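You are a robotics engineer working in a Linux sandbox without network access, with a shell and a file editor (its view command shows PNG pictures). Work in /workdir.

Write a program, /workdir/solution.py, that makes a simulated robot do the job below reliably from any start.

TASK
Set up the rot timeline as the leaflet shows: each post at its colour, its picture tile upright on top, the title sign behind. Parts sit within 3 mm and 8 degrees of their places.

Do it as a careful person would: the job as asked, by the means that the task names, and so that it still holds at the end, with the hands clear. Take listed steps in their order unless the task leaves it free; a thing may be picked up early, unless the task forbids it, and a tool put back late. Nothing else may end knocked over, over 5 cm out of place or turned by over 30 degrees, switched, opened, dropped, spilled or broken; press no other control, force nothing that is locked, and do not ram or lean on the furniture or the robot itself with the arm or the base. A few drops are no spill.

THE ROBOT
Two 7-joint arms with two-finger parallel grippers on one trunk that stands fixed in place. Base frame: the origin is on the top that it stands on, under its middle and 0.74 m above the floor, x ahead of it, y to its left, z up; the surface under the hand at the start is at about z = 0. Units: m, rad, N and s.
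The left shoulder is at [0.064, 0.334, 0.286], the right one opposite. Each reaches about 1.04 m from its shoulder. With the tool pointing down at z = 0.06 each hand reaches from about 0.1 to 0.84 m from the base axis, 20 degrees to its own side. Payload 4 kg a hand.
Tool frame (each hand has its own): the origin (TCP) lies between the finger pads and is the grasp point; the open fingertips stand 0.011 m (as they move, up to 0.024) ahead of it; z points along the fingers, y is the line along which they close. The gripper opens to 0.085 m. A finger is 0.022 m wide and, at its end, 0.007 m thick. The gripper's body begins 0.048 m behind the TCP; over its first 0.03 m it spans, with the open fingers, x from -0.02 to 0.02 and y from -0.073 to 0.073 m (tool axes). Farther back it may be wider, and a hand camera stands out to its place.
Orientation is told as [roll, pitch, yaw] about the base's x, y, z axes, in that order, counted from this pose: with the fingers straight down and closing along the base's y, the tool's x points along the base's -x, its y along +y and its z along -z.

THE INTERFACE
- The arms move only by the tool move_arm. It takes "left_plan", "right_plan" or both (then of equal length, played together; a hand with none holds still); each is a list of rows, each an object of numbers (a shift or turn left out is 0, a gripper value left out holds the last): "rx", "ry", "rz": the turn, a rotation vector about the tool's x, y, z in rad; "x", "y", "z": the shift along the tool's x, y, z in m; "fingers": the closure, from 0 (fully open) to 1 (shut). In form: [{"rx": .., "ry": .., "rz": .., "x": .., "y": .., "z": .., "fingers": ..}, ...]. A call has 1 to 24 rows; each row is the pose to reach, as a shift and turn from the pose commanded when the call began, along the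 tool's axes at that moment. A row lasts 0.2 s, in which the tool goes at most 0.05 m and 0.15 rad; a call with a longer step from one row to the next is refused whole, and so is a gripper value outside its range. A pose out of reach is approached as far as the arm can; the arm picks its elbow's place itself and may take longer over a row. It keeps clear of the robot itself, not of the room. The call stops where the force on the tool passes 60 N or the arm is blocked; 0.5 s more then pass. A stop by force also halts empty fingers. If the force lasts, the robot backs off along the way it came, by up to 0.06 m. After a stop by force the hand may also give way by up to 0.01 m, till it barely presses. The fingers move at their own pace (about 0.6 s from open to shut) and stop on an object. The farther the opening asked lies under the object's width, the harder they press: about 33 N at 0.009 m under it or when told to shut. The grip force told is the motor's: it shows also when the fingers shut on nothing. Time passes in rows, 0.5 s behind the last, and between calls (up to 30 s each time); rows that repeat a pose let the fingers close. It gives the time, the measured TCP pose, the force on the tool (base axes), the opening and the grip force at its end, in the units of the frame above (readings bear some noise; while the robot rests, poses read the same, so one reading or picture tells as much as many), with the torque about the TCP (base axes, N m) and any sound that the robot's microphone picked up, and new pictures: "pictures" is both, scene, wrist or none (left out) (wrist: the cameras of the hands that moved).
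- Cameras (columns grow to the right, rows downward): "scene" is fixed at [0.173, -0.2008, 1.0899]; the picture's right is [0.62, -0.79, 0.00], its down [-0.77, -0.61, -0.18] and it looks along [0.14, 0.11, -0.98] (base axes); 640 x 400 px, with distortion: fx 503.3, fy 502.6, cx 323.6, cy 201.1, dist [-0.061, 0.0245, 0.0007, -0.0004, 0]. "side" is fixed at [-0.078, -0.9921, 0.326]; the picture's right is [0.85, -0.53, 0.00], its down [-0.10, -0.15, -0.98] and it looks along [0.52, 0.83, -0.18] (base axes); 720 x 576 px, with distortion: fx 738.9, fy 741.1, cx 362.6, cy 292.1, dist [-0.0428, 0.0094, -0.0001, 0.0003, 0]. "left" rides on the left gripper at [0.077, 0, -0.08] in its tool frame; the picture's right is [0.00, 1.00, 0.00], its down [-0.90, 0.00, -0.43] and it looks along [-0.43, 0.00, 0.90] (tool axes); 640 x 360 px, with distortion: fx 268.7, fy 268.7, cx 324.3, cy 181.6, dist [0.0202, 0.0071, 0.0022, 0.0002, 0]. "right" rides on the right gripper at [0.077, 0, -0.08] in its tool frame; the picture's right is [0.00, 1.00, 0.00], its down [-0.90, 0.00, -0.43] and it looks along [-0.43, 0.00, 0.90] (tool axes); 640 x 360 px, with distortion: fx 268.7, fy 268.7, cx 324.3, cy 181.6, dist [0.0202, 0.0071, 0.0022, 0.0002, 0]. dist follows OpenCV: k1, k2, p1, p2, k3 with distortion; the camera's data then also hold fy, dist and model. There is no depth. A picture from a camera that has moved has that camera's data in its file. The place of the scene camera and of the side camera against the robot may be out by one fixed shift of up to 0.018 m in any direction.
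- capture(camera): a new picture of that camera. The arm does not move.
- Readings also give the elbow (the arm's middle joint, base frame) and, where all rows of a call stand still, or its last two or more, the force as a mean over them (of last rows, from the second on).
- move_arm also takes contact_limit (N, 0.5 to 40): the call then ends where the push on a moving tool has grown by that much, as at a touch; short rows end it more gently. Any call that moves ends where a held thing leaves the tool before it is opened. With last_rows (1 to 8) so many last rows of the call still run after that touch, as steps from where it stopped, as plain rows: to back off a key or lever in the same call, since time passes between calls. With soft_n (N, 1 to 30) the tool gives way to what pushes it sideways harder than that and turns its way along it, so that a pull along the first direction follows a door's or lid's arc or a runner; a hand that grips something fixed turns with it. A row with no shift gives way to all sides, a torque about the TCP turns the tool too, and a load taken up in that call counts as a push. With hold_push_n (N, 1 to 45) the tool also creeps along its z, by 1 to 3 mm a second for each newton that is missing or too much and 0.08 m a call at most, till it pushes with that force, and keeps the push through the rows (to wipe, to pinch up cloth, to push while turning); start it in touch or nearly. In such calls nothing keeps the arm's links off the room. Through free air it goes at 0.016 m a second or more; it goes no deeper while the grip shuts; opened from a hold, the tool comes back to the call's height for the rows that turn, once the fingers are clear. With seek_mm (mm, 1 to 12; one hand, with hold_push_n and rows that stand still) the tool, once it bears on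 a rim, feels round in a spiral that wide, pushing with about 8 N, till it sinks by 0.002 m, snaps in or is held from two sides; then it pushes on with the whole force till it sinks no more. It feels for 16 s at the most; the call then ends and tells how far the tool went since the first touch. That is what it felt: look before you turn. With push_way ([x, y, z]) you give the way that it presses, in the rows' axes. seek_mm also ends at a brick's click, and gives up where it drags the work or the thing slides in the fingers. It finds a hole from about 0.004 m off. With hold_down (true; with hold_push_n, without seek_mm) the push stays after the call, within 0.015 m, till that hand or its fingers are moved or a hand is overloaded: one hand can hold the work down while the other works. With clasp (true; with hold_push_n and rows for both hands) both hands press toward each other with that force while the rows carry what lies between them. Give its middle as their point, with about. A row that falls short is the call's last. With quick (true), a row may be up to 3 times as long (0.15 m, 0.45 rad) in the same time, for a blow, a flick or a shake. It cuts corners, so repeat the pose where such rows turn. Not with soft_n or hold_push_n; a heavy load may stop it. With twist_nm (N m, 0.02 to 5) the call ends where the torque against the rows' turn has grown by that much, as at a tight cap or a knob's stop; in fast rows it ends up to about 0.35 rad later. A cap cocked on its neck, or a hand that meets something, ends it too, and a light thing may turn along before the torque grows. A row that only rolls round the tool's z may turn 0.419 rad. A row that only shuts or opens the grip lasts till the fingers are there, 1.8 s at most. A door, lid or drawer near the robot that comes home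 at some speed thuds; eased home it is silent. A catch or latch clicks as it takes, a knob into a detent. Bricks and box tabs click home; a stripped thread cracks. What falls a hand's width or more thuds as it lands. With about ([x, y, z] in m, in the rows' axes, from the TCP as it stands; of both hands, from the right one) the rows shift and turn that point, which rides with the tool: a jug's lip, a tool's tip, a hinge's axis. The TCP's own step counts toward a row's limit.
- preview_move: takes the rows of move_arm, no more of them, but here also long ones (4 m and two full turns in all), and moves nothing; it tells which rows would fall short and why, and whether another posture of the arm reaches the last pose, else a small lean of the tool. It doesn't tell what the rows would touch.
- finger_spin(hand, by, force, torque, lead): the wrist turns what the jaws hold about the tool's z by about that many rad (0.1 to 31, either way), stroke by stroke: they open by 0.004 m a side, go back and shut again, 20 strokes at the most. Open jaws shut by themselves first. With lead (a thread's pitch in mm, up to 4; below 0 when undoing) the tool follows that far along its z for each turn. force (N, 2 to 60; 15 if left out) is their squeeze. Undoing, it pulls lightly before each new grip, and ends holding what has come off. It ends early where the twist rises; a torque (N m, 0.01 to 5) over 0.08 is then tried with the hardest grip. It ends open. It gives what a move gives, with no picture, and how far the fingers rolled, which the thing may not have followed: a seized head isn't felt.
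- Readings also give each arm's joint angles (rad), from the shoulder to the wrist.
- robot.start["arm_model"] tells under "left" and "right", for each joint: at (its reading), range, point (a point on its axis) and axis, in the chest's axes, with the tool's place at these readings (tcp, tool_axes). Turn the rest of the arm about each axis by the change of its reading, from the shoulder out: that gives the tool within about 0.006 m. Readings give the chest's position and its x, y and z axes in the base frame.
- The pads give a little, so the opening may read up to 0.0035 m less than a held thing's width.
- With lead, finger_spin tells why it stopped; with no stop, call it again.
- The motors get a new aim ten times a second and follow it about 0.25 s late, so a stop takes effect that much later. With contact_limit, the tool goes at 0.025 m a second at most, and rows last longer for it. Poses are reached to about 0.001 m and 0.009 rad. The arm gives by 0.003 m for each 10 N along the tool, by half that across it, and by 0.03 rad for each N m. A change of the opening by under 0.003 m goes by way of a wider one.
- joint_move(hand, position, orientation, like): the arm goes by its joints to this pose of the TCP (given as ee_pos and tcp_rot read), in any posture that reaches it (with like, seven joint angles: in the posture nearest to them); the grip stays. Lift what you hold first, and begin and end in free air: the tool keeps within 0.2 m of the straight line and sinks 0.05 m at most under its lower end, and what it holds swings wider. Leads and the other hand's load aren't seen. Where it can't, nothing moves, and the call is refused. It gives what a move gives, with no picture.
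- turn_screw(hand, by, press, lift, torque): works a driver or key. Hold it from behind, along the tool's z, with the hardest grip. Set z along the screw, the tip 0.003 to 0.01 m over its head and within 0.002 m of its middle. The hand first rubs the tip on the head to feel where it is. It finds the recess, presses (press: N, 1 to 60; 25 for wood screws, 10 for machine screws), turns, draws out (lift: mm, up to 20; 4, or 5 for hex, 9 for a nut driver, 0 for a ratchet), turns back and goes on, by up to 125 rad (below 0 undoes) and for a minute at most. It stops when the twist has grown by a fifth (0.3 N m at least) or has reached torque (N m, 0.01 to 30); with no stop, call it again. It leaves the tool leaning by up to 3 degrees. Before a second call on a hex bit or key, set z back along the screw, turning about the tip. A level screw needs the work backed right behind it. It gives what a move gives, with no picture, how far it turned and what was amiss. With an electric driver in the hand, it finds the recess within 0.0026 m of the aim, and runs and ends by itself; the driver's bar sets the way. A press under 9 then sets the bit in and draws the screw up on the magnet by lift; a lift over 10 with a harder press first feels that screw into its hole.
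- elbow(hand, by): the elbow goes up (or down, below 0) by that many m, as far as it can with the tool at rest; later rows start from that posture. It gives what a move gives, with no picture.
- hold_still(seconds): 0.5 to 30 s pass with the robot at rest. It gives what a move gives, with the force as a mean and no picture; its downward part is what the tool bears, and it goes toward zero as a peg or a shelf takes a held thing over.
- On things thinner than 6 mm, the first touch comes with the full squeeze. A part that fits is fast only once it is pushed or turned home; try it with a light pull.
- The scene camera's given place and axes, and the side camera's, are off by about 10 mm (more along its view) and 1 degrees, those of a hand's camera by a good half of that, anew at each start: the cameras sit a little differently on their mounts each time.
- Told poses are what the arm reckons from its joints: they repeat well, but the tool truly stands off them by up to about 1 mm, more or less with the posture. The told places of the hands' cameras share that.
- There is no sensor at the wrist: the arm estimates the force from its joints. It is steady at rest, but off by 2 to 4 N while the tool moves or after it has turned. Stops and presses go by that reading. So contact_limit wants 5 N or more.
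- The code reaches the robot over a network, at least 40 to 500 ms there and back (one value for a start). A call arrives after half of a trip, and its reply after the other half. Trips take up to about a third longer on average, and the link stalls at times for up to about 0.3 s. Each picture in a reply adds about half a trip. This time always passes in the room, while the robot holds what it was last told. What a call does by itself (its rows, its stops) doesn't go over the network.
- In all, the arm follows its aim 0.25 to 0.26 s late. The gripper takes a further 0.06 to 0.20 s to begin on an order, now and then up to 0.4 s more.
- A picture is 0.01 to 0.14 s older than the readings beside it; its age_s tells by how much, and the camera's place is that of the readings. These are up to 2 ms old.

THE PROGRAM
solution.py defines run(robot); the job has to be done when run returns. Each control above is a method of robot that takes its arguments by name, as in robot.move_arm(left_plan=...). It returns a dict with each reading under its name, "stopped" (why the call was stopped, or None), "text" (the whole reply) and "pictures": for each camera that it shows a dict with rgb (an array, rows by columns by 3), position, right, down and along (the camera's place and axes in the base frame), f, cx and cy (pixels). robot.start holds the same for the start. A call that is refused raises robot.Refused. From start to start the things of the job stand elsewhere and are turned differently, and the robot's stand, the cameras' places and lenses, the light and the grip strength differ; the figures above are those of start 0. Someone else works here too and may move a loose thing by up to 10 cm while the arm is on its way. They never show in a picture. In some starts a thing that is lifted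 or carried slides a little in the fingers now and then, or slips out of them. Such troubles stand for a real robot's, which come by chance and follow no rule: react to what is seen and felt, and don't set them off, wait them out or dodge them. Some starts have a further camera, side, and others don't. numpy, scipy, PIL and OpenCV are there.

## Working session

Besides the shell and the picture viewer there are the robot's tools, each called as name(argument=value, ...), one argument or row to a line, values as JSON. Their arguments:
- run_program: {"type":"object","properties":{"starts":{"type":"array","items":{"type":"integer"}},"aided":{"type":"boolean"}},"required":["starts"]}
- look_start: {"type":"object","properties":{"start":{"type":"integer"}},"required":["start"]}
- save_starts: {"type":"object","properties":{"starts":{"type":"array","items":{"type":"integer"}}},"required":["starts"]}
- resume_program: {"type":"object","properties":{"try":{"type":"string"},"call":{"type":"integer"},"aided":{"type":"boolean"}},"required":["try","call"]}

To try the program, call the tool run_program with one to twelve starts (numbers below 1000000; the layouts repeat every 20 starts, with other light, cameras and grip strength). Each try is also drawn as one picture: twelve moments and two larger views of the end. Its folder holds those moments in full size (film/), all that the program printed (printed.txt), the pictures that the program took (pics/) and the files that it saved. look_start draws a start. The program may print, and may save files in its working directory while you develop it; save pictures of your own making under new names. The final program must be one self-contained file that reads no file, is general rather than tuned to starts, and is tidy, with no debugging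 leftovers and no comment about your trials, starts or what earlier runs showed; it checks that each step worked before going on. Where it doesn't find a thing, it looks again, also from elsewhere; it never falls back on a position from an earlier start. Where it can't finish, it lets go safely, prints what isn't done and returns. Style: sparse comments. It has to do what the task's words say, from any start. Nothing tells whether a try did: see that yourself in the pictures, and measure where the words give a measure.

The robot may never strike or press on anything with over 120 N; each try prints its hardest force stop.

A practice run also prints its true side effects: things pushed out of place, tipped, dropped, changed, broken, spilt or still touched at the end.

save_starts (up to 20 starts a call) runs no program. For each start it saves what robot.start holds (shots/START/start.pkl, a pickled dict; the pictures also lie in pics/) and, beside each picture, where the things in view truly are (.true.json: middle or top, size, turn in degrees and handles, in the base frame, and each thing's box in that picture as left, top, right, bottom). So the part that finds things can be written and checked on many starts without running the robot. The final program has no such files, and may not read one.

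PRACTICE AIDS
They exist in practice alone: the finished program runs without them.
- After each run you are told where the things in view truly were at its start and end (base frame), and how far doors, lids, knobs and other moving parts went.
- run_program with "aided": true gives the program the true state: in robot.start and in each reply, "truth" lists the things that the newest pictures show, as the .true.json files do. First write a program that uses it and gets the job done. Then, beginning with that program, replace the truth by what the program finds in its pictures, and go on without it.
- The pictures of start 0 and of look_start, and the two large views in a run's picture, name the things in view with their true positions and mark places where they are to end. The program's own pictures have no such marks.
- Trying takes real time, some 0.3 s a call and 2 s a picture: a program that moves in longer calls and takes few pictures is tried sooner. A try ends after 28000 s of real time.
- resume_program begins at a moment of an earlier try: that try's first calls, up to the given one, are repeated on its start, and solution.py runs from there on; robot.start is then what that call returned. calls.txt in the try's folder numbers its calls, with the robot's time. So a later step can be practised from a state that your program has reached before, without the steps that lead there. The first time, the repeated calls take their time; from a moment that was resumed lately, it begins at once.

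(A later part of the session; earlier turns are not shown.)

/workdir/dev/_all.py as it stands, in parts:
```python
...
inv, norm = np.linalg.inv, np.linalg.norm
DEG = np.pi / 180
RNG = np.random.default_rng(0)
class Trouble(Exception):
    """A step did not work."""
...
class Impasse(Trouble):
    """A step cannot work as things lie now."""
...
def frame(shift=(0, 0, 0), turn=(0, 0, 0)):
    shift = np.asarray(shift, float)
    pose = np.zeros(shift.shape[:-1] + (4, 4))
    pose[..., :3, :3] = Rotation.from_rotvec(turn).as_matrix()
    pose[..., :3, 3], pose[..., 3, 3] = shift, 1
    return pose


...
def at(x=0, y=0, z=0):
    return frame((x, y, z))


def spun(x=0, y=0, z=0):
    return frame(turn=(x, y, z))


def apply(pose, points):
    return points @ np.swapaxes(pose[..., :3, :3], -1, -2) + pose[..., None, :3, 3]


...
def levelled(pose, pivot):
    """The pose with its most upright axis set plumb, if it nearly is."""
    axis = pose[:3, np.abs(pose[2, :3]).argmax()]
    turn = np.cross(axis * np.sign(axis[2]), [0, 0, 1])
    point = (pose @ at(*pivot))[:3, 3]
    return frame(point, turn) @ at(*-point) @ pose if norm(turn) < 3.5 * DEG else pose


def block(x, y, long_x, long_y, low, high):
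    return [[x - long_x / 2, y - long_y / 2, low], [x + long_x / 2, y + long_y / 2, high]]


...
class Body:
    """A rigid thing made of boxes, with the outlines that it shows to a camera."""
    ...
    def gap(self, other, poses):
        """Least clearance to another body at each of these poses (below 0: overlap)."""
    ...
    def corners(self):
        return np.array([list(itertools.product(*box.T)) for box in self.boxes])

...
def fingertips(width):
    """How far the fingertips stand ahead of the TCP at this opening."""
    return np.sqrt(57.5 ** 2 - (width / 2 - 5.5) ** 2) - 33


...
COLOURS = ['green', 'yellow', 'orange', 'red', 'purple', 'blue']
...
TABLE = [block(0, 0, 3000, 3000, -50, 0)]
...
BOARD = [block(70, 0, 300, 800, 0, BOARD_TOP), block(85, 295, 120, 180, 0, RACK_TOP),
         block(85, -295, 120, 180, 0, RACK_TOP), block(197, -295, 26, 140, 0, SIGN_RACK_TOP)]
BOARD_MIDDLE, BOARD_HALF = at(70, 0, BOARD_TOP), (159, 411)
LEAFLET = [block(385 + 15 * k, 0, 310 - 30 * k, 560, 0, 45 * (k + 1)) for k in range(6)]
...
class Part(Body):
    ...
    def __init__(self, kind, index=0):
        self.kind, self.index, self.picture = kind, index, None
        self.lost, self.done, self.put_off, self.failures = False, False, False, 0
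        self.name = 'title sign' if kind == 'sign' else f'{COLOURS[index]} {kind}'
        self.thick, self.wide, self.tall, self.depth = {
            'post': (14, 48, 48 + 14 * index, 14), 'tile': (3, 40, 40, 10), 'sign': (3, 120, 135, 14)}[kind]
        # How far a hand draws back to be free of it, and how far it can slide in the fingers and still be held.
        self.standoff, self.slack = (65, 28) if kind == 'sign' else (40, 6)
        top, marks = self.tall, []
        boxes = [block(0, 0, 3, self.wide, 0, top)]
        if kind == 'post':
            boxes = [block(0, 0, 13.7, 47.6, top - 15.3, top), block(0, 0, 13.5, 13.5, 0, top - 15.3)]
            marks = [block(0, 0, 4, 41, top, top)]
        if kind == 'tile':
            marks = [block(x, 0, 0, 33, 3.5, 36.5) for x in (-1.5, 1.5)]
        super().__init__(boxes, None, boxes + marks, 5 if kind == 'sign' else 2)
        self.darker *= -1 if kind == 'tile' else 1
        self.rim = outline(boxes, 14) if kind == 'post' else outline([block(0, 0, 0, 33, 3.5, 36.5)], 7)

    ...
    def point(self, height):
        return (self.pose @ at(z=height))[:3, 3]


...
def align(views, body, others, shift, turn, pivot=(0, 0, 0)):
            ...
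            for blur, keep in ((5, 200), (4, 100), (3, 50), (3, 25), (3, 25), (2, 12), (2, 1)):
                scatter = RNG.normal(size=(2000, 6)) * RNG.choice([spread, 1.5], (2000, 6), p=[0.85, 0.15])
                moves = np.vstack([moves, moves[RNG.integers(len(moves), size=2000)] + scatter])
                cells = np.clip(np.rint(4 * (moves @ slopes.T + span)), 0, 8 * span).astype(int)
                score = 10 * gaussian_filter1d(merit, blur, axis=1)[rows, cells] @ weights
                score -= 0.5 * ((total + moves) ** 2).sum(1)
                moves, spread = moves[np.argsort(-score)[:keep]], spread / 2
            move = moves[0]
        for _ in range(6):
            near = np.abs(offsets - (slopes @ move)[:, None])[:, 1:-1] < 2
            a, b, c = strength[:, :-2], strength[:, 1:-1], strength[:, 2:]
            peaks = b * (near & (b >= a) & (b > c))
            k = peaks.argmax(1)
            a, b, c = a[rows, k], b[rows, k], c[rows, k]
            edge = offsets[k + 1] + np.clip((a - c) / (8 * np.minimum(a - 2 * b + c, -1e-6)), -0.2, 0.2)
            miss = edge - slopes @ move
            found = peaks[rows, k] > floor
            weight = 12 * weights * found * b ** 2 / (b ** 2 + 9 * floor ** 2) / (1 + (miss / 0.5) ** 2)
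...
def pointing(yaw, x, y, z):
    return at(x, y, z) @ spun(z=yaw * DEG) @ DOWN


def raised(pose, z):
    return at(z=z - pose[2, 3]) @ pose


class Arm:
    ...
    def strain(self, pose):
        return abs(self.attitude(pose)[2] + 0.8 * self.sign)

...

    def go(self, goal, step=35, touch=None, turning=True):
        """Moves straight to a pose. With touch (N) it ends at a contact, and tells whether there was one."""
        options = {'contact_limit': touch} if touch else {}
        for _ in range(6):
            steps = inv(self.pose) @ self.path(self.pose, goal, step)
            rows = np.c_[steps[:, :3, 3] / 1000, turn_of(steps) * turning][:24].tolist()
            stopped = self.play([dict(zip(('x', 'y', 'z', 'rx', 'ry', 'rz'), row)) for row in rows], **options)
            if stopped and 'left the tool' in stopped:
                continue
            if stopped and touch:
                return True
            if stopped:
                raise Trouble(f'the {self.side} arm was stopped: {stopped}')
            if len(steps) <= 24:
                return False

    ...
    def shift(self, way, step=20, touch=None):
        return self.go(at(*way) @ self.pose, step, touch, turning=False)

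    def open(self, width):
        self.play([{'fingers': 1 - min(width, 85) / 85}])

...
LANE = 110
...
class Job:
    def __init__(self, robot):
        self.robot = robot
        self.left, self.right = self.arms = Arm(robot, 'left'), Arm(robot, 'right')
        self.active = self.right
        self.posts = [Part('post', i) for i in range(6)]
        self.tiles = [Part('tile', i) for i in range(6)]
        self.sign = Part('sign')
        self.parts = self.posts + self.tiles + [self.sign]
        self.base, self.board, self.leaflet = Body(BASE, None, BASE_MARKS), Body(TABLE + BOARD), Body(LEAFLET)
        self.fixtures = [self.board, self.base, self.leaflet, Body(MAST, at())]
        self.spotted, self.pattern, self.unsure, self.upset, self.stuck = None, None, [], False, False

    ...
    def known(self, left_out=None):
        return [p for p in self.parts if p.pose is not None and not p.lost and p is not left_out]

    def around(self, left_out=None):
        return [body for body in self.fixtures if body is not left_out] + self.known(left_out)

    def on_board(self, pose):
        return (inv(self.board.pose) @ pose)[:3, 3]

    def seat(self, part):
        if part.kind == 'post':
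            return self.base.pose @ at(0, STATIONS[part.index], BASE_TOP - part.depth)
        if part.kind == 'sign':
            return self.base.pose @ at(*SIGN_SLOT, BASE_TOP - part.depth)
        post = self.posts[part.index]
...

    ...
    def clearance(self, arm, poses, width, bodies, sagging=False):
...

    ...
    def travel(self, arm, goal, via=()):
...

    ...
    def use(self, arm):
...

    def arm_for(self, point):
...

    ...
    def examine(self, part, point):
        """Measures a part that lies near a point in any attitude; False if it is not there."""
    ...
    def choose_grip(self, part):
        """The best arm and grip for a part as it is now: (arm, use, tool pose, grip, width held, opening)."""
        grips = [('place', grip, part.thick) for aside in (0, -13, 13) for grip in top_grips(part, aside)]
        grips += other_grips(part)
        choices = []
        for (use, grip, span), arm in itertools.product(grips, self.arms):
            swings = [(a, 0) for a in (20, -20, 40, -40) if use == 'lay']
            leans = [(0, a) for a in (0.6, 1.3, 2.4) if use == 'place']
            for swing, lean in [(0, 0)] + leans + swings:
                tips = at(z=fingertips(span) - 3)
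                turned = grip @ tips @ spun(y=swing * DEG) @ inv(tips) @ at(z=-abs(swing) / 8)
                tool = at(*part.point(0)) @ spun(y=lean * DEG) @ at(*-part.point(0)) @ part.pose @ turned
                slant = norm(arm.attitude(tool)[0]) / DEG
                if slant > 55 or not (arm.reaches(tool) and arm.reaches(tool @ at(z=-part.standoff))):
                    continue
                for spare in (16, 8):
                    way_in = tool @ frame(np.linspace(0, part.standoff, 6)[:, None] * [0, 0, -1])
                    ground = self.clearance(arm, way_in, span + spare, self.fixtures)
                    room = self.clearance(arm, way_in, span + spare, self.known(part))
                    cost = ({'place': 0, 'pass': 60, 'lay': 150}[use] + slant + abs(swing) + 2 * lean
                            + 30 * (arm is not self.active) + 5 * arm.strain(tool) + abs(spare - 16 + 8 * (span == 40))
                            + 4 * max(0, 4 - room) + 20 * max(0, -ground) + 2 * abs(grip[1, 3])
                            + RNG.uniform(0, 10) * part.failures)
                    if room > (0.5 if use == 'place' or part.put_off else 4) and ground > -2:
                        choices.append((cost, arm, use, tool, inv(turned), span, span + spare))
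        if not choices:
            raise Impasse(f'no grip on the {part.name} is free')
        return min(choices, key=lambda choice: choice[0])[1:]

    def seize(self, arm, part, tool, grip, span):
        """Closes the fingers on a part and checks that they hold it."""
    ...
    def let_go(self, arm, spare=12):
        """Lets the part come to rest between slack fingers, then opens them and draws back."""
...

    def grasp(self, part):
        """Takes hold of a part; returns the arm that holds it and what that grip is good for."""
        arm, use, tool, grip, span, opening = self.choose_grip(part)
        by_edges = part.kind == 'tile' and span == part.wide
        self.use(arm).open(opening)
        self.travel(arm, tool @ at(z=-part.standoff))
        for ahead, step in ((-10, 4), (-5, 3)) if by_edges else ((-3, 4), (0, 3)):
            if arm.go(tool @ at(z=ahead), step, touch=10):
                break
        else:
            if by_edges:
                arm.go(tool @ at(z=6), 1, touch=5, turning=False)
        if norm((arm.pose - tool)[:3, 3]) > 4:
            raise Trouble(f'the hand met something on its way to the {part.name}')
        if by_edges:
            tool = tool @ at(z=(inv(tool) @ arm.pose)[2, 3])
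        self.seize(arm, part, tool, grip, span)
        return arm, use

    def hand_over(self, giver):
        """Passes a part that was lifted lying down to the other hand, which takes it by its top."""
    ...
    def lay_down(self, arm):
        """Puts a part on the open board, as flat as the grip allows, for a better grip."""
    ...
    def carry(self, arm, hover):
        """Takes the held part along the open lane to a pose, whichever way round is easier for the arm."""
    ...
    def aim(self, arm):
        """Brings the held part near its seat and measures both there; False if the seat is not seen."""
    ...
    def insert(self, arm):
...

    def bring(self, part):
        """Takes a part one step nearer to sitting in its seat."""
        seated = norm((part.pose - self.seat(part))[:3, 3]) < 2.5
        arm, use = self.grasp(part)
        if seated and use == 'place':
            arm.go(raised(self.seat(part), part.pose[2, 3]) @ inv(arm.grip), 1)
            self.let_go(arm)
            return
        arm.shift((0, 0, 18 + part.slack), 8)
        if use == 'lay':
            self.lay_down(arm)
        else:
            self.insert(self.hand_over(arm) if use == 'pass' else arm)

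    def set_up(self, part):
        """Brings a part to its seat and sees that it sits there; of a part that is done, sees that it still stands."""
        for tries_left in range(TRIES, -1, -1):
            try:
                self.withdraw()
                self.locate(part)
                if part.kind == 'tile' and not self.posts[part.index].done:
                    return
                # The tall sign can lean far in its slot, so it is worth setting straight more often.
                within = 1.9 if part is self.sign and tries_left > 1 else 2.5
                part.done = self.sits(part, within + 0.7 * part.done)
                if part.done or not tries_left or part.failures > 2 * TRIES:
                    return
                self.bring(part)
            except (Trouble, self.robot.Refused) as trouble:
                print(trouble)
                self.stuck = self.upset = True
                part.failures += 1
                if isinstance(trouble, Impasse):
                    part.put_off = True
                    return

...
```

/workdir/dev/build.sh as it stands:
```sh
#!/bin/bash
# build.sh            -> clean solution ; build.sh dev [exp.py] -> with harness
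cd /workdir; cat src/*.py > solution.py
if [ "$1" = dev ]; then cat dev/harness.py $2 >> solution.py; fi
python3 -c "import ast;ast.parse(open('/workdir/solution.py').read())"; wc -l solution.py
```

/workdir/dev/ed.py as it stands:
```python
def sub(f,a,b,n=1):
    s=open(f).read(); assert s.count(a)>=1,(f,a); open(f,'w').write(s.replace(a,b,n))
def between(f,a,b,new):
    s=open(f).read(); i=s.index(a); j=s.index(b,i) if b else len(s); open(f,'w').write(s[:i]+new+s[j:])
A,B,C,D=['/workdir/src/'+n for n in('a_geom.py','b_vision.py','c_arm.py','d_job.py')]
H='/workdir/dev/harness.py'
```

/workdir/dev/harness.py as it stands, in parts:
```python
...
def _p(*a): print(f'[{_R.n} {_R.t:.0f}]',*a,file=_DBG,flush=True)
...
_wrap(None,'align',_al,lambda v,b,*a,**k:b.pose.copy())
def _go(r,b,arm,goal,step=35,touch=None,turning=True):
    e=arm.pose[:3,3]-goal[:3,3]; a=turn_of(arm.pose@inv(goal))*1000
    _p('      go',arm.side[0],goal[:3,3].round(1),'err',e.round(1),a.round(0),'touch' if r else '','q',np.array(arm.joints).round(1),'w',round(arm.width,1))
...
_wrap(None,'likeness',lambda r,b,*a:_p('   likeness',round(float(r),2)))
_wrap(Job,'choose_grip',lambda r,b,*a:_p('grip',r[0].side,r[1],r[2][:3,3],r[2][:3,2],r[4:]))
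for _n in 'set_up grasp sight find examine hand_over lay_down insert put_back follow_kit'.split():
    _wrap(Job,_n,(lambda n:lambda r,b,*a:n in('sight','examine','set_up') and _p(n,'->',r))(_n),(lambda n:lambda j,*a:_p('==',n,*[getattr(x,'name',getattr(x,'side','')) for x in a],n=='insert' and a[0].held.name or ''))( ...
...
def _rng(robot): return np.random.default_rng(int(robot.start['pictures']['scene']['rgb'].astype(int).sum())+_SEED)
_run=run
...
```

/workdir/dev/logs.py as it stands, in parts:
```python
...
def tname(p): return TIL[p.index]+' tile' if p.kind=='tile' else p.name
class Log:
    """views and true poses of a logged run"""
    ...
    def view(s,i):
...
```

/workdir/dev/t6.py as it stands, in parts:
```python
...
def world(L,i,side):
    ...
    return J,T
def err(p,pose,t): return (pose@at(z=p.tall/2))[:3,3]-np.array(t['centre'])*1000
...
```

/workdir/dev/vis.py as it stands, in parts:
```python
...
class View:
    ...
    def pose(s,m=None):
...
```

View /workdir/pics/a.png

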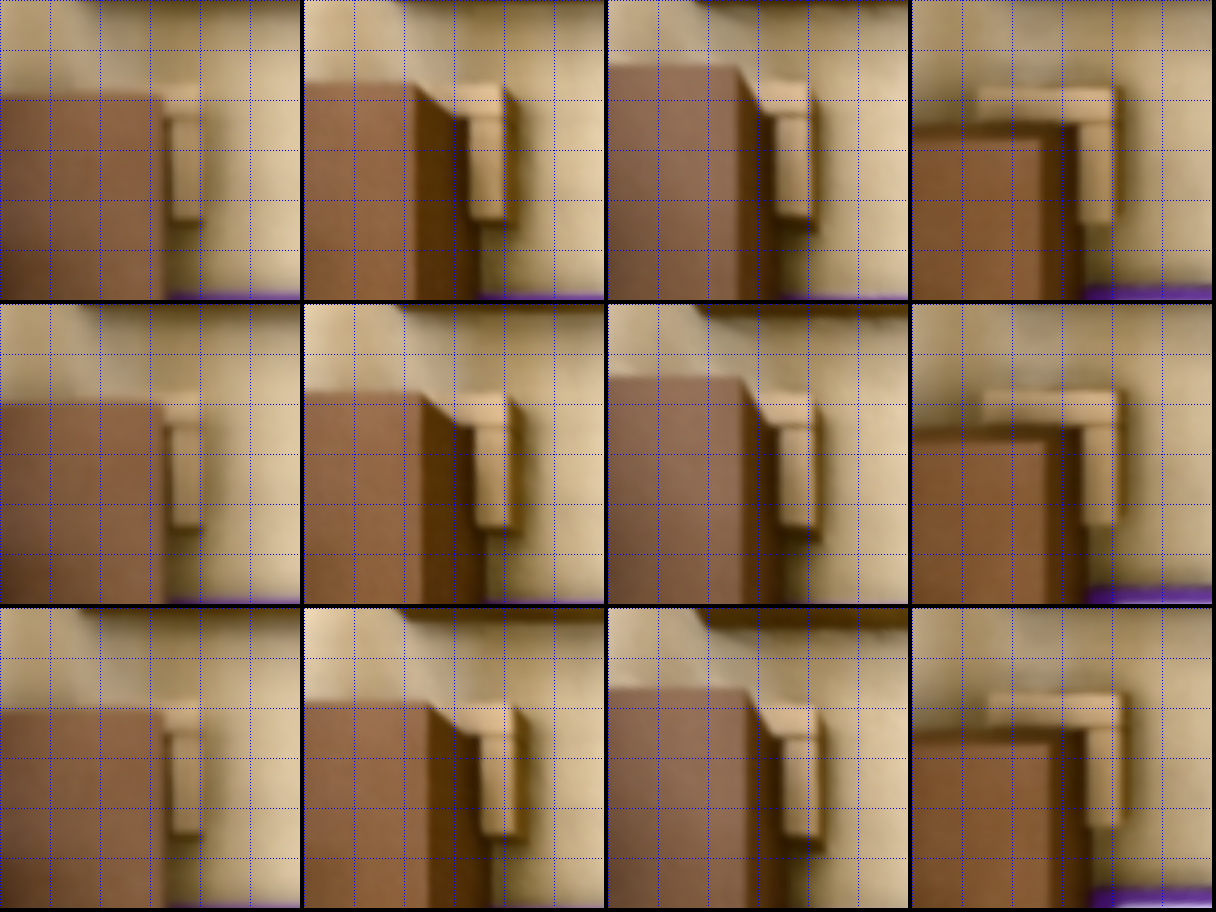

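```bash
cd /workdir && cp -r src /tmp/src_016 && cd dev && python3 - <<'EOF'
from ed import *
sub(A,"if norm(turn) < 3.5 * DEG else pose","if norm(turn) < 6 * DEG else pose")
sub(A,"""BOARD_MIDDLE, BOARD_HALF""","""CLEATS = [block(x, y, 26, 26, 0, 14) for x in (-37, 37) for y in (-169, 169)]
BOARD_MIDDLE, BOARD_HALF""")
sub(D,"Body(TABLE + BOARD), Body(LEAFLET)","Body(TABLE + BOARD + CLEATS), Body(LEAFLET)")
sub(A,"self.lost, self.done, self.put_off, self.failures = False, False, False, 0","self.lost = self.done = self.put_off = False\n        self.failures = self.misses = 0")
sub(C,"""    def go(self, goal, step=35, touch=None, turning=True):
        \"\"\"Moves straight to a pose. With touch (N) it ends at a contact, and tells whether there was one.\"\"\"
        options = {'contact_limit': touch} if touch else {}
""","""    def go(self, goal, step=35, touch=None, turning=True, **options):
        \"\"\"Moves straight to a pose. With touch (N) it ends at a contact, and tells whether there was one.\"\"\"
        if touch:
            options['contact_limit'] = touch
""")
sub(C,"""    def open(self, width):""","""    def wipe(self, way, force):
        self.go(at(*way) @ self.pose, 3, turning=False, hold_push_n=force, push_way=(-self.pose[2, :3]).tolist())

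    def open(self, width):""")
sub(H,"def _go(r,b,arm,goal,step=35,touch=None,turning=True):","def _go(r,b,arm,goal,step=35,touch=None,turning=True,**o):")
sub(H,"lambda r,b,*a:_p('grip',","lambda r,b,*a:r and _p('grip',")
sub(H,"'set_up grasp sight","'set_up bring drag sight")
sub(D,"""        \"\"\"The best arm and grip for a part as it is now: (arm, use, tool pose, grip, width held, opening).\"\"\"""",
"""        \"\"\"The best way to take a part as it is now, if any: (arm, use, tool pose, grip, width held, opening).\"\"\"""")
sub(D,"swings = [(a, 0) for a in (20, -20, 40, -40) if use == 'lay']","swings = [(a, 0) for a in (10, -10, 20, -20, 40, -40) if use != 'place']")
sub(D,"""                if slant > 55 or not (arm""","""                good_for = 'lay' if swing else use
                if slant > 55 or not (arm""")
sub(D,"'lay': 150}[use]","'lay': 150}[good_for]")
sub(D,"""if room > (0.5 if use == 'place' or part.put_off else 4) and ground > -2:
                        choices.append((cost, arm, use, tool,""","""if room > (0.5 if use == 'place' else 4) and ground > -2:
                        choices.append((cost, arm, good_for, tool,""")
sub(D,"""        if not choices:
            raise Impasse(f'no grip on the {part.name} is free')
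        return min(choices, key=lambda choice: choice[0])[1:]
""","""        return choices and min(choices, key=lambda choice: choice[0])[1:]
""")
between(D,"    def grasp(self, part):","        by_edges =",'''    def grasp(self, part, arm, tool, grip, span, opening):
''')
sub(D,"""        if norm((arm.pose - tool)[:3, 3]) > 4:
            raise Trouble(f'the hand met something on its way to the {part.name}')
        if by_edges:
            tool = tool @ at(z=(inv(tool) @ arm.pose)[2, 3])
        self.seize(arm, part, tool, grip, span)
        return arm, use
""","""        x, y, z = (inv(tool) @ arm.pose)[:3, 3]
        if norm([x, y, min(z, 0)]) > 4:
            raise Trouble(f'the hand met something on its way to the {part.name}')
        self.seize(arm, part, tool @ at(z=min(z, 1) * by_edges), grip, span)

    def drag(self, part):
        \"\"\"Draws a part that no grip suits into the open, pressing on it with the shut fingertips.\"\"\"
        middle, heights = part.point(part.tall / 2), apply(part.pose, part.corners())[..., 2]
        arm, others, choices = self.arm_for(middle), self.around(part), []
        room = Body([block(0, 0, 70, 70, 4, 60), block(0, 0, 200, 200, 60, 300)])
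        for heading in range(0, 360, 30):
            way = 50 * (self.board.pose @ spun(z=heading * DEG))[:3, 0]
            slides = frame(np.outer([0.2, 0.5, 1], way) + [0, 0, 2])
            if min(part.gap(body, slides @ part.pose).min() for body in others) < -1:
                continue
            end = at(*(middle + way)[:2], heights.min())
            merit = min(room.gap(body, end)[0] for body in others) - norm(self.on_board(end)[:2] - [LANE, 0]) / 10
            for yaw, lean in itertools.product(range(0, 360, 45), (0, 15, 30)):
                tool = (frame(middle + [0, 0, part.thick / 2 + 3], np.cross([0, 0, lean * DEG], way / 50))
                        @ pointing(yaw, 0, 0, fingertips(0)))
                sweep = np.r_[slides, [at(z=z) for z in (0, 20, 40, 60)]] @ tool
                if (all(map(arm.reaches, sweep)) and self.clearance(arm, sweep, 0, self.known(part)) > 4
                        and self.clearance(arm, sweep, 0, self.fixtures) > -1):
                    cost = lean + 5 * arm.strain(tool) - 2 * merit + RNG.uniform(0, 4) * part.failures
                    choices.append((cost, tool, way))
        if not choices:
            raise Impasse(f'the {part.name} is hemmed in')
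        _, tool, way = min(choices, key=lambda choice: choice[0])
        self.use(arm).open(0)
        self.travel(arm, raised(tool, heights.max() + 45))
        arm.go(at(z=-10) @ tool, 2, touch=5)
        part.pose, part.lost = at(*way) @ part.pose, True
        arm.wipe(way, 6)
        arm.shift((0, 0, 40))
""")
between(D,"    def bring(self, part):","    def set_up(",'''    def bring(self, part):
        """Takes a part one step nearer to sitting in its seat."""
        choice = part.misses < 3 and self.choose_grip(part)
        if not choice and not part.put_off:
            raise Impasse(f'the {part.name} has to wait for more room')
        part.misses = part.misses + 1 if choice else 0
        if not choice:
            self.drag(part)
            return
        arm, use, *how = choice
        seated = use == 'place' and norm((part.pose - self.seat(part))[:3, 3]) < 2.5
        self.grasp(part, arm, *how)
        if seated:
            arm.go(raised(self.seat(part), part.pose[2, 3]) @ inv(arm.grip), 1)
        else:
            arm.shift((0, 0, 18 + part.slack), 8)
        part.misses = 0
        if seated:
            self.let_go(arm)
        elif use == 'lay':
            self.lay_down(arm)
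        else:
            self.insert(self.hand_over(arm) if use == 'pass' else arm)

''')
sub(D,"""        for _ in range(6):
            groups""","""        for _ in range(9):
            groups""")
EOF
cat > exp_hard.py <<'EOF'
def experiment(robot):
    """drops on the last stretch to the seat, and in the lane's ends"""
    g=_rng(robot); aim=Job.aim; todo={COLOURS[i]+' tile' for i in g.permutation(6)[:4]}|{COLOURS[i]+' post' for i in g.permutation(6)[:1]}
    def hard(job,arm):
        part=arm.held
        if part.name in todo:
            todo.remove(part.name); P=job.seat(part)@at(z=part.depth+26); x=g.uniform(0,90); job.carry(arm,P@at(x,0,0))
            _p('HARD',part.name,x); arm.held=None; part.lost=True; arm.open(arm.span+6); arm.open(0)
            raise Trouble(f'the {part.name} was dropped on purpose')
        return aim(job,arm)
    Job.aim=hard
    _run(robot)
EOF
cat > t16.py <<'EOF'
from t6 import *
for run,name in (('016_start65','purple tile'),('016_start71','purple tile'),('016_start77','blue tile')):
    G=Log(run); idx=[int(m[1]) for m in re.finditer(r'\[(\d+) \d+\] == grasp '+name,G.txt)]
    for i in idx[1:3]:
        caps=[j for j in G.caps() if j<=i][-4:]; J,T=world(G,caps[-1],'right'); p=next(q for q in J.parts if q.name==name); c=np.array(T[tname(p)]['centre'])*1000
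        V=[G.view(j) for j in caps]; J.circle=lambda *a:V; p.lost=True; t0=time.time(); ok=J.examine(p,c); p.lost=False
        t0=time.time(); ch=J.choose_grip(p); print(run,i,ok,err(p,p.pose,T[tname(p)]),p.pose[:3,0],ch and (ch[0].side,ch[1],ch[2][:3,3],ch[2][:3,2],ch[2][:3,1],ch[4:]),round(time.time()-t0,1))
        class S(Exception): pass
        def tr(arm,goal): print('   drag',arm.side,goal[:3,3],goal[:3,2],goal[:3,0],sys._getframe(1).f_locals['way']); raise S
        J.travel=tr; J.use=lambda a:type('X',(),{'open':lambda s,w:0})(); t0=time.time()
        try: J.drag(p)
        except S: print('   ',round(time.time()-t0,1))
        except Trouble as e: print('   ',e)
EOF
python3 t16.py
```

```text
016_start65 645 True [-0.23  0.7   1.52] [0.66 0.02 0.75] ('right', 'pass', array([ 308.  , -182.83,   39.55]), array([-0.66, -0.02, -0.75]), array([ 0.01, -1.  ,  0.02]), (40, 48)) 0.2
   drag right [ 300.04 -183.29   83.26] [-0.26 -0.   -0.97] [-0.  1. -0.] [50.    0.06  0.  ]
    0.4
016_start65 683 True [-0.63  0.65  0.47] [-0.64 -0.02 -0.77] ('right', 'pass', array([ 307.12, -182.97,   38.92]), array([-0.64, -0.02, -0.77]), array([ 0.01, -1.  ,  0.02]), (40, 48)) 0.2
   drag right [ 299.65 -183.34   81.74] [-0.26 -0.   -0.97] [-0.  1. -0.] [50.    0.06  0.  ]
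    0.4
016_start71 629 True [-0.61  0.29  0.48] [-0. -0. -1.] ('right', 'lay', array([ 307.02, -231.7 ,   32.85]), array([-0.17, -0.  , -0.98]), array([ 0., -1.,  0.]), (40, 48)) 0.2
   drag right [ 309.67 -231.71   56.98] [-0.26 -0.   -0.97] [ 0.68  0.71 -0.18] [50.  0.  0.]
    0.3
016_start71 701 True [-0.49  0.29 -0.14] [-0. -0. -1.] ('right', 'lay', array([ 307.14, -231.7 ,   32.23]), array([-0.17, -0.  , -0.98]), array([ 0., -1.,  0.]), (40, 48)) 0.2
   drag right [ 309.78 -231.71   56.36] [-0.26 -0.   -0.97] [ 0.68  0.71 -0.18] [50.  0.  0.]
    0.4
016_start77 809 True [-0.55  0.71 -0.47] [-0.21 -0.02 -0.98] [] 0.2
   drag right [ 360.88 -238.15   64.66] [-0.22 -0.13 -0.97] [ 0.68  0.69 -0.25] [43.29 25.02  0.  ]
    0.2
016_start77 856 True [-0.29  0.7  -0.51] [-0.26 -0.01 -0.97] [] 0.2
   drag right [ 361.14 -238.16   65.37] [-0.22 -0.13 -0.97] [ 0.68  0.69 -0.25] [43.29 25.02  0.  ]
    0.2
```

```bash
cd /workdir && cat > dev/exp_hard.py <<'EOF'
_FORCE_DRAG=0.5
def experiment(robot):
    """drops on the last stretch to the seat"""
    g=_rng(robot); aim=Job.aim; todo={COLOURS[i]+' tile' for i in g.permutation(6)[:4]}|{COLOURS[i]+' post' for i in g.permutation(6)[:1]}
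    def hard(job,arm):
        part=arm.held
        if part.name in todo:
            todo.remove(part.name); P=job.seat(part)@at(z=part.depth+26); x=g.uniform(0,90); job.carry(arm,P@at(x,0,0))
            _p('HARD',part.name,x); arm.held=None; part.lost=True; arm.open(arm.span+6); arm.open(0)
            if g.random()<_FORCE_DRAG: part.misses=3; part.put_off=True
            raise Trouble(f'the {part.name} was dropped on purpose')
        return aim(job,arm)
    Job.aim=hard
    _run(robot)
EOF
grep -n "def drag\|def wipe\|CLEATS" src/*.py; dev/build.sh dev dev/exp_hard.py
```

```text
src/a_geom.py:165:CLEATS = [block(x, y, 26, 26, 0, 14) for x in (-37, 37) for y in (-169, 169)]
src/c_arm.py:127:    def wipe(self, way, force):
src/d_job.py:51:        self.base, self.board, self.leaflet = Body(BASE, None, BASE_MARKS), Body(TABLE + BOARD + CLEATS), Body(LEAFLET)
src/d_job.py:416:    def drag(self, part):
1418 solution.py
```

run_program(
  starts=[80,81,83,85,90,91],
  aided=true,
)

```text
start 80: the program ran to its end; ended at 1795 s after 1050 calls; force stops 0; side effects: none; picture: runs/017_start80/film.png
truly, at the start (base frame, m): green post middle [0.335, 0.185, 0.035], turned -90.0 degrees; apple core tile middle [0.415, -0.405, 0.034], turned -90.0 degrees; yellow post middle [0.335, 0.125, 0.042], turned -90.0 degrees; carton tile middle [0.335, -0.345, 0.034], turned -90.0 degrees; orange post middle [0.335, 0.245, 0.049], turned -90.0 degrees; shirt tile middle [0.415, -0.465, 0.034], turned -90.0 degrees; red post middle [0.415, 0.125, 0.056], turned -90.0 degrees; tin can tile middle [0.335, -0.405, 0.034], turned -90.0 degrees; purple post middle [0.415, 0.245, 0.063], turned -90.0 degrees; bottle tile middle [0.415, -0.345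, 0.034], turned -90.0 degrees; blue post middle [0.415, 0.185, 0.07], turned -90.0 degrees; cracked cup tile middle [0.335, -0.465, 0.034], turned -90.0 degrees; title sign middle [0.487, -0.405, 0.08], turned -90.0 degrees; timeline base middle [0.29, -0.11, 0.019], turned -90.0 degrees; timeline board middle [0.36, -0.11, 0.014], turned -90.0 degrees; red napkin middle [0.334, -0.65, 0.012], its own corners [[0.366, -0.676, 0.001], [0.322, -0.724, 0.021], [0.282, -0.686, 0.012], [0.41, -0.569, 0.001]], 33% lying open
truly, at the end (base frame, m): green post middle [0.29, 0.03, 0.04], turned -91.0 degrees; apple core tile middle [0.291, 0.029, 0.074], turned 89.0 degrees; yellow post middle [0.29, -0.026, 0.047], turned -89.0 degrees; carton tile middle [0.29, -0.026, 0.088], turned -90.0 degrees; orange post middle [0.29, -0.082, 0.054], turned -90.0 degrees; shirt tile middle [0.29, -0.083, 0.102], turned 90.0 degrees; red post middle [0.29, -0.138, 0.061], turned -90.0 degrees; tin can tile middle [0.29, -0.138, 0.116], turned -90.0 degrees; purple post middle [0.29, -0.194, 0.068], turned -90.0 degrees; bottle tile middle [0.29, -0.194, 0.13], turned -90.0 degrees; blue post middle [0.29, -0.25, 0.075], turned -90.0 degrees; cracked cup tile middle [0.29, -0.249, 0.144], turned -90.0 degrees; title sign middle [0.325, -0.005, 0.084], turned -90.0 degrees; orange t-shirt middle [0.304, 0.457, 0.03], its own corners (two of the hem, then the upper outer ends) [[0.336, 0.468, 0.009], [0.31, 0.475, 0.001], [0.246, 0.543, 0.001], [0.331, 0.357, 0.002]], the middle of its top edge [0.26, 0.44, 0.002], 22% lying open; red napkin middle [0.334, -0.65, 0.012], its own corners [[0.366, -0.676, 0.001], [0.322, -0.724, 0.021], [0.282, -0.686, 0.012], [0.41, -0.569, 0.001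]], 33% lying open
the purple post was dropped on purpose
the green tile was dropped on purpose
the orange tile was dropped on purpose
the grip on the orange tile is not right
the purple tile was dropped on purpose
the blue tile was dropped on purpose
the timeline is set up
cpu 257 calls 1050 time 1795.0

start 81: the program ran to its end; ended at 2468 s after 1513 calls; force stops 0; side effects: none; picture: runs/017_start81/film.png
truly, at the start (base frame, m): green post middle [0.285, 0.285, 0.035], turned -90.0 degrees; apple core tile middle [0.365, -0.305, 0.034], turned -90.0 degrees; yellow post middle [0.285, 0.225, 0.042], turned -90.0 degrees; carton tile middle [0.285, -0.245, 0.034], turned -90.0 degrees; orange post middle [0.285, 0.345, 0.049], turned -90.0 degrees; shirt tile middle [0.365, -0.365, 0.034], turned -90.0 degrees; red post middle [0.365, 0.225, 0.056], turned -90.0 degrees; tin can tile middle [0.285, -0.305, 0.034], turned -90.0 degrees; purple post middle [0.365, 0.345, 0.063], turned -90.0 degrees; bottle tile middle [0.365, -0.245, 0.034], turned -90.0 degrees; blue post middle [0.365, 0.285, 0.07], turned -90.0 degrees; cracked cup tile middle [0.285, -0.365, 0.034], turned -90.0 degrees; title sign middle [0.437, -0.305, 0.08], turned -90.0 degrees; timeline leaflet middle [0.582, 0.0, 0.133], turned -90.0 degrees; timeline board middle [0.31, -0.01, 0.014], turned -90.0 degrees; timeline base middle [0.24, -0.01, 0.019], turned -90.0 degrees
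truly, at the end (base frame, m): green post middle [0.24, 0.13, 0.04], turned -90.0 degrees; apple core tile middle [0.24, 0.129, 0.074], turned 90.0 degrees; yellow post middle [0.24, 0.074, 0.047], turned -90.0 degrees; carton tile middle [0.239, 0.074, 0.088], turned -90.0 degrees; orange post middle [0.24, 0.018, 0.054], turned -90.0 degrees; shirt tile middle [0.24, 0.019, 0.102], turned -90.0 degrees; red post middle [0.24, -0.038, 0.061], turned -90.0 degrees; tin can tile middle [0.303, -0.591, 0.02], turned -127.0 degrees; purple post middle [0.24, -0.094, 0.068], turned -90.0 degrees; bottle tile middle [0.24, -0.094, 0.13], turned -90.0 degrees; blue post middle [0.24, -0.15, 0.075], turned -90.0 degrees; cracked cup tile middle [0.24, -0.15, 0.144], turned -90.0 degrees; title sign middle [0.437, -0.305, 0.08], turned -90.0 degrees; red napkin middle [0.284, -0.55, 0.011], its own corners [[0.315, -0.577, 0.001], [0.273, -0.625, 0.016], [0.232, -0.586, 0.011], [0.36, -0.47, 0.001]], 33% lying open; timeline base middle [0.24, -0.01, 0.019], turned -90.0 degrees; timeline board middle [0.31, -0.01, 0.014], turned -90.0 degrees
the purple post was dropped on purpose
the green tile was dropped on purpose
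the red tile was dropped on purpose
the red tile has to wait for more room
the purple tile was dropped on purpose
the blue tile was dropped on purpose
the hand met something on its way to the blue tile
the hand met something on its way to the blue tile
the hand met something on its way to the blue tile
the red tile is hemmed in
side in
            ~~~~~~~~~~^^^^^^^^^^^^^^^^^^^^^^^^^^^^^^^^^^
  File "solution.py", line 824, in watch
    return arm.look()
           ~~~~~~~~^^
  File "solution.py", line 546, in look
    picture = self.robot.capture(camera=self.side)['pictures'][self.side]
              ~~~~~~~~~~~~~~~~~~^^^^^^^^^^^^^^^^^^
  File "solution.py", line 1340, in call
    if s.n>_MAXCALLS: raise SystemError('dev call limit')
                      ^^^^^^^^^^^^^^^^^^^^^^^^^^^^^^^^^^^
SystemError: dev call limit

cpu 450 calls 1501 time 2468.1

start 83: the program ran to its end; ended at 1517 s after 863 calls; force stops 0; side effects: none; picture: runs/017_start83/film.png
truly, at the start (base frame, m): green post middle [0.335, 0.385, 0.035], turned -90.0 degrees; apple core tile middle [0.415, -0.205, 0.034], turned -90.0 degrees; yellow post middle [0.335, 0.325, 0.042], turned -90.0 degrees; carton tile middle [0.335, -0.145, 0.034], turned -90.0 degrees; orange post middle [0.335, 0.445, 0.049], turned -90.0 degrees; shirt tile middle [0.415, -0.265, 0.034], turned -90.0 degrees; red post middle [0.415, 0.325, 0.056], turned -90.0 degrees; tin can tile middle [0.335, -0.205, 0.034], turned -90.0 degrees; purple post middle [0.415, 0.445, 0.063], turned -90.0 degrees; bottle tile middle [0.415, -0.145, 0.034], turned -90.0 degrees; blue post middle [0.415, 0.385, 0.07], turned -90.0 degrees; cracked cup tile middle [0.335, -0.265, 0.034], turned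 -90.0 degrees; title sign middle [0.487, -0.205, 0.08], turned -90.0 degrees; timeline leaflet middle [0.628, 0.074, 0.133], turned -90.0 degrees; timeline board middle [0.36, 0.09, 0.014], turned -90.0 degrees; timeline base middle [0.29, 0.09, 0.019], turned -90.0 degrees
truly, at the end (base frame, m): green post middle [0.291, 0.23, 0.04], turned -90.0 degrees; apple core tile middle [0.291, 0.231, 0.074], turned -90.0 degrees; yellow post middle [0.29, 0.174, 0.047], turned -90.0 degrees; carton tile middle [0.291, 0.174, 0.088], turned -90.0 degrees; orange post middle [0.291, 0.118, 0.054], turned -90.0 degrees; shirt tile middle [0.291, 0.118, 0.102], turned -90.0 degrees; red post middle [0.29, 0.062, 0.061], turned -90.0 degrees; tin can tile middle [0.291, 0.062, 0.116], turned 90.0 degrees; purple post middle [0.29, 0.006, 0.068], turned -90.0 degrees; bottle tile middle [0.29, 0.007, 0.13], turned -90.0 degrees; blue post middle [0.29, -0.05, 0.075], turned -90.0 degrees; cracked cup tile middle [0.29, -0.049, 0.144], turned -109.0 degrees; title sign middle [0.325, 0.195, 0.084], turned -90.0 degrees; orange t-shirt middle [0.304, 0.657, 0.03], its own corners (two of the hem, then the upper outer ends) [[0.336, 0.668, 0.009], [0.31, 0.675, 0.001], [0.246, 0.743, 0.001], [0.331, 0.557, 0.002]], the middle of its top edge [0.26, 0.64, 0.002], 22% lying open; red napkin middle [0.334, -0.45, 0.012], its own corners [[0.365, -0.477, 0.001], [0.321, -0.524, 0.021], [0.282, -0.486, 0.012], [0.409, -0.37, 0.001]], 33% lying open
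the blue post was dropped on purpose
the yellow tile was dropped on purpose
the red tile was dropped on purpose
the purple tile was dropped on purpose
the blue tile was dropped on purpose
the timeline is set up
cpu 166 calls 863 time 1517.3

start 85: the program ran to its end; ended at 1697 s after 1052 calls; force stops 0; side effects: none; picture: runs/017_start85/film.png
truly, at the start (base frame, m): green post middle [0.285, 0.235, 0.035], turned -90.0 degrees; apple core tile middle [0.365, -0.355, 0.034], turned -90.0 degrees; yellow post middle [0.285, 0.175, 0.042], turned -90.0 degrees; carton tile middle [0.285, -0.295, 0.034], turned -90.0 degrees; orange post middle [0.285, 0.295, 0.049], turned -90.0 degrees; shirt tile middle [0.365, -0.415, 0.034], turned -90.0 degrees; red post middle [0.365, 0.175, 0.056], turned -90.0 degrees; tin can tile middle [0.285, -0.355, 0.034], turned -90.0 degrees; purple post middle [0.365, 0.295, 0.063], turned -90.0 degrees; bottle tile middle [0.365, -0.295, 0.034], turned -90.0 degrees; blue post middle [0.365, 0.235, 0.07], turned -90.0 degrees; cracked cup tile middle [0.285, -0.415, 0.034], turned -90.0 degrees; title sign middle [0.437, -0.355, 0.08], turned -90.0 degrees; timeline leaflet middle [0.582, -0.122, 0.133], turned -88.0 degrees; timeline board middle [0.31, -0.06, 0.014], turned -90.0 degrees; timeline base middle [0.24, -0.06, 0.019], turned -90.0 degrees
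truly, at the end (base frame, m): green post middle [0.24, 0.08, 0.04], turned -90.0 degrees; apple core tile middle [0.24, 0.079, 0.074], turned -91.0 degrees; yellow post middle [0.24, 0.024, 0.047], turned -90.0 degrees; carton tile middle [0.24, 0.023, 0.088], turned 90.0 degrees; orange post middle [0.24, -0.032, 0.054], turned -90.0 degrees; shirt tile middle [0.24, -0.032, 0.102], turned -90.0 degrees; red post middle [0.24, -0.089, 0.061], turned -90.0 degrees; tin can tile middle [0.239, -0.089, 0.116], turned -90.0 degrees; purple post middle [0.24, -0.144, 0.068], turned -90.0 degrees; bottle tile middle [0.24, -0.144, 0.13], turned -90.0 degrees; blue post middle [0.24, -0.201, 0.075], turned -90.0 degrees; cracked cup tile middle [0.24, -0.201, 0.144], turned -90.0 degrees; title sign middle [0.273, 0.045, 0.084], turned -90.0 degrees; orange t-shirt middle [0.254, 0.507, 0.03], its own corners (two of the hem, then the upper outer ends) [[0.286, 0.518, 0.009], [0.26, 0.525, 0.001], [0.196, 0.593, 0.001], [0.281, 0.407, 0.002]], the middle of its top edge [0.21, 0.49, 0.002], 22% lying open; red napkin middle [0.284, -0.6, 0.012], its own corners [[0.315, -0.627, 0.001], [0.271, -0.674, 0.021], [0.232, -0.636, 0.012], [0.359, -0.52, 0.001]], 33% lying open
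the purple post was dropped on purpose
the yellow tile was dropped on purpose
the red tile was dropped on purpose
the purple tile was dropped on purpose
the blue tile was dropped on purpose
the hand met something on its way to the blue tile
the hand met something on its way to the blue tile
the hand met something on its way to the blue tile
the timeline is set up
cpu 214 calls 1052 time 1697.3

start 90: the program ran to its end; ended at 2500 s after 1234 calls; force stops 0; side effects: none; picture: runs/017_start90/film.png
truly, at the start (base frame, m): green post middle [0.335, 0.335, 0.035], turned -90.0 degrees; apple core tile middle [0.415, -0.255, 0.034], turned -90.0 degrees; yellow post middle [0.335, 0.275, 0.042], turned -90.0 degrees; carton tile middle [0.335, -0.195, 0.034], turned -90.0 degrees; orange post middle [0.335, 0.395, 0.049], turned -90.0 degrees; shirt tile middle [0.415, -0.315, 0.034], turned -90.0 degrees; red post middle [0.415, 0.275, 0.056], turned -90.0 degrees; tin can tile middle [0.335, -0.255, 0.034], turned -90.0 degrees; purple post middle [0.415, 0.395, 0.063], turned -90.0 degrees; bottle tile middle [0.415, -0.195, 0.034], turned -90.0 degrees; blue post middle [0.415, 0.335, 0.07], turned -90.0 degrees; cracked cup tile middle [0.335, -0.315, 0.034], turned -90.0 degrees; title sign middle [0.487, -0.255, 0.08], turned -90.0 degrees; timeline leaflet middle [0.635, 0.013, 0.133], turned -91.0 degrees; timeline board middle [0.36, 0.04, 0.014], turned -90.0 degrees; timeline base middle [0.29, 0.04, 0.019], turned -90.0 degrees
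truly, at the end (base frame, m): green post middle [0.289, 0.18, 0.04], turned -90.0 degrees; apple core tile middle [0.289, 0.18, 0.074], turned -90.0 degrees; yellow post middle [0.289, 0.124, 0.047], turned -90.0 degrees; carton tile middle [0.288, 0.124, 0.088], turned -90.0 degrees; orange post middle [0.289, 0.068, 0.054], turned -90.0 degrees; shirt tile middle [0.289, 0.068, 0.102], turned -90.0 degrees; red post middle [0.289, 0.012, 0.061], turned -90.0 degrees; tin can tile middle [0.299, -0.028, 0.05], turned -88.0 degrees; purple post middle [0.29, -0.044, 0.068], turned -90.0 degrees; bottle tile middle [0.29, -0.045, 0.13], turned -90.0 degrees; blue post middle [0.289, -0.1, 0.075], turned -90.0 degrees; cracked cup tile middle [0.289, -0.1, 0.144], turned -90.0 degrees; title sign middle [0.487, -0.255, 0.08], turned -90.0 degrees; orange t-shirt middle [0.304, 0.607, 0.03], its own corners (two of the hem, then the upper outer ends) [[0.336, 0.618, 0.009], [0.31, 0.625, 0.001], [0.245, 0.693, 0.001], [0.331, 0.507, 0.002]], the middle of its top edge [0.26, 0.59, 0.002], 22% lying open; red napkin middle [0.334, -0.5, 0.012], its own corners [[0.366, -0.526, 0.001], [0.322, -0.574, 0.021], [0.282, -0.536, 0.012], [0.41, -0.419, 0.001]], 33% lying open
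the green post was dropped on purpose
the hand met something on its way to the green post
the hand met something on its way to the green post
the hand met something on its way to the green post
the green post has to wait for more room
the green tile was dropped on purpose
the red tile was dropped on purpose
the red tile is hemmed in
the purple tile was dropped on purpose
the blue tile was dropped on purpose
the red tile is hemmed in
the red tile is hemmed in
the red tile is hemmed in
the red tile is hemmed in
the red tile is hemmed in
the red tile is hemmed in
not done: red tile, title sign
cpu 367 calls 1234 time 2500.2

start 91: the program ran to its end; ended at 1412 s after 910 calls; force stops 0; side effects: none; picture: runs/017_start91/film.png
truly, at the start (base frame, m): green post middle [0.285, 0.185, 0.035], turned -90.0 degrees; apple core tile middle [0.365, -0.405, 0.034], turned -90.0 degrees; yellow post middle [0.285, 0.125, 0.042], turned -90.0 degrees; carton tile middle [0.285, -0.345, 0.034], turned -90.0 degrees; orange post middle [0.285, 0.245, 0.049], turned -90.0 degrees; shirt tile middle [0.365, -0.465, 0.034], turned -90.0 degrees; red post middle [0.365, 0.125, 0.056], turned -90.0 degrees; tin can tile middle [0.285, -0.405, 0.034], turned -90.0 degrees; purple post middle [0.365, 0.245, 0.063], turned -90.0 degrees; bottle tile middle [0.365, -0.345, 0.034], turned -90.0 degrees; blue post middle [0.365, 0.185, 0.07], turned -90.0 degrees; cracked cup tile middle [0.285, -0.465, 0.034], turned -90.0 degrees; title sign middle [0.437, -0.405, 0.08], turned -90.0 degrees; timeline leaflet middle [0.575, -0.099, 0.133], turned -89.0 degrees; timeline base middle [0.24, -0.11, 0.019], turned -90.0 degrees; timeline board middle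 [0.31, -0.11, 0.014], turned -90.0 degrees
truly, at the end (base frame, m): green post middle [0.24, 0.03, 0.04], turned -90.0 degrees; apple core tile middle [0.24, 0.029, 0.074], turned -90.0 degrees; yellow post middle [0.24, -0.026, 0.047], turned -90.0 degrees; carton tile middle [0.24, -0.025, 0.088], turned -90.0 degrees; orange post middle [0.24, -0.082, 0.054], turned -90.0 degrees; shirt tile middle [0.239, -0.083, 0.102], turned -90.0 degrees; red post middle [0.24, -0.138, 0.061], turned -90.0 degrees; tin can tile middle [0.241, -0.139, 0.116], turned -90.0 degrees; purple post middle [0.24, -0.194, 0.068], turned -90.0 degrees; bottle tile middle [0.24, -0.195, 0.13], turned 90.0 degrees; blue post middle [0.24, -0.25, 0.075], turned -90.0 degrees; cracked cup tile middle [0.241, -0.25, 0.144], turned -90.0 degrees; title sign middle [0.273, -0.005, 0.084], turned -90.0 degrees; orange t-shirt middle [0.254, 0.457, 0.03], its own corners (two of the hem, then the upper outer ends) [[0.286, 0.468, 0.009], [0.26, 0.475, 0.001], [0.196, 0.543, 0.001], [0.281, 0.357, 0.002]], the middle of its top edge [0.21, 0.44, 0.002], 22% lying open; red napkin middle [0.284, -0.65, 0.012], its own corners [[0.316, -0.676, 0.001], [0.272, -0.724, 0.021], [0.232, -0.686, 0.012], [0.36, -0.569, 0.001]], 33% lying open
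the orange post was dropped on purpose
the green tile was dropped on purpose
the orange tile was dropped on purpose
the red tile was dropped on purpose
the purple tile was dropped on purpose
the purple tile is hemmed in
the timeline is set up
cpu 138 calls 910 time 1411.7
```

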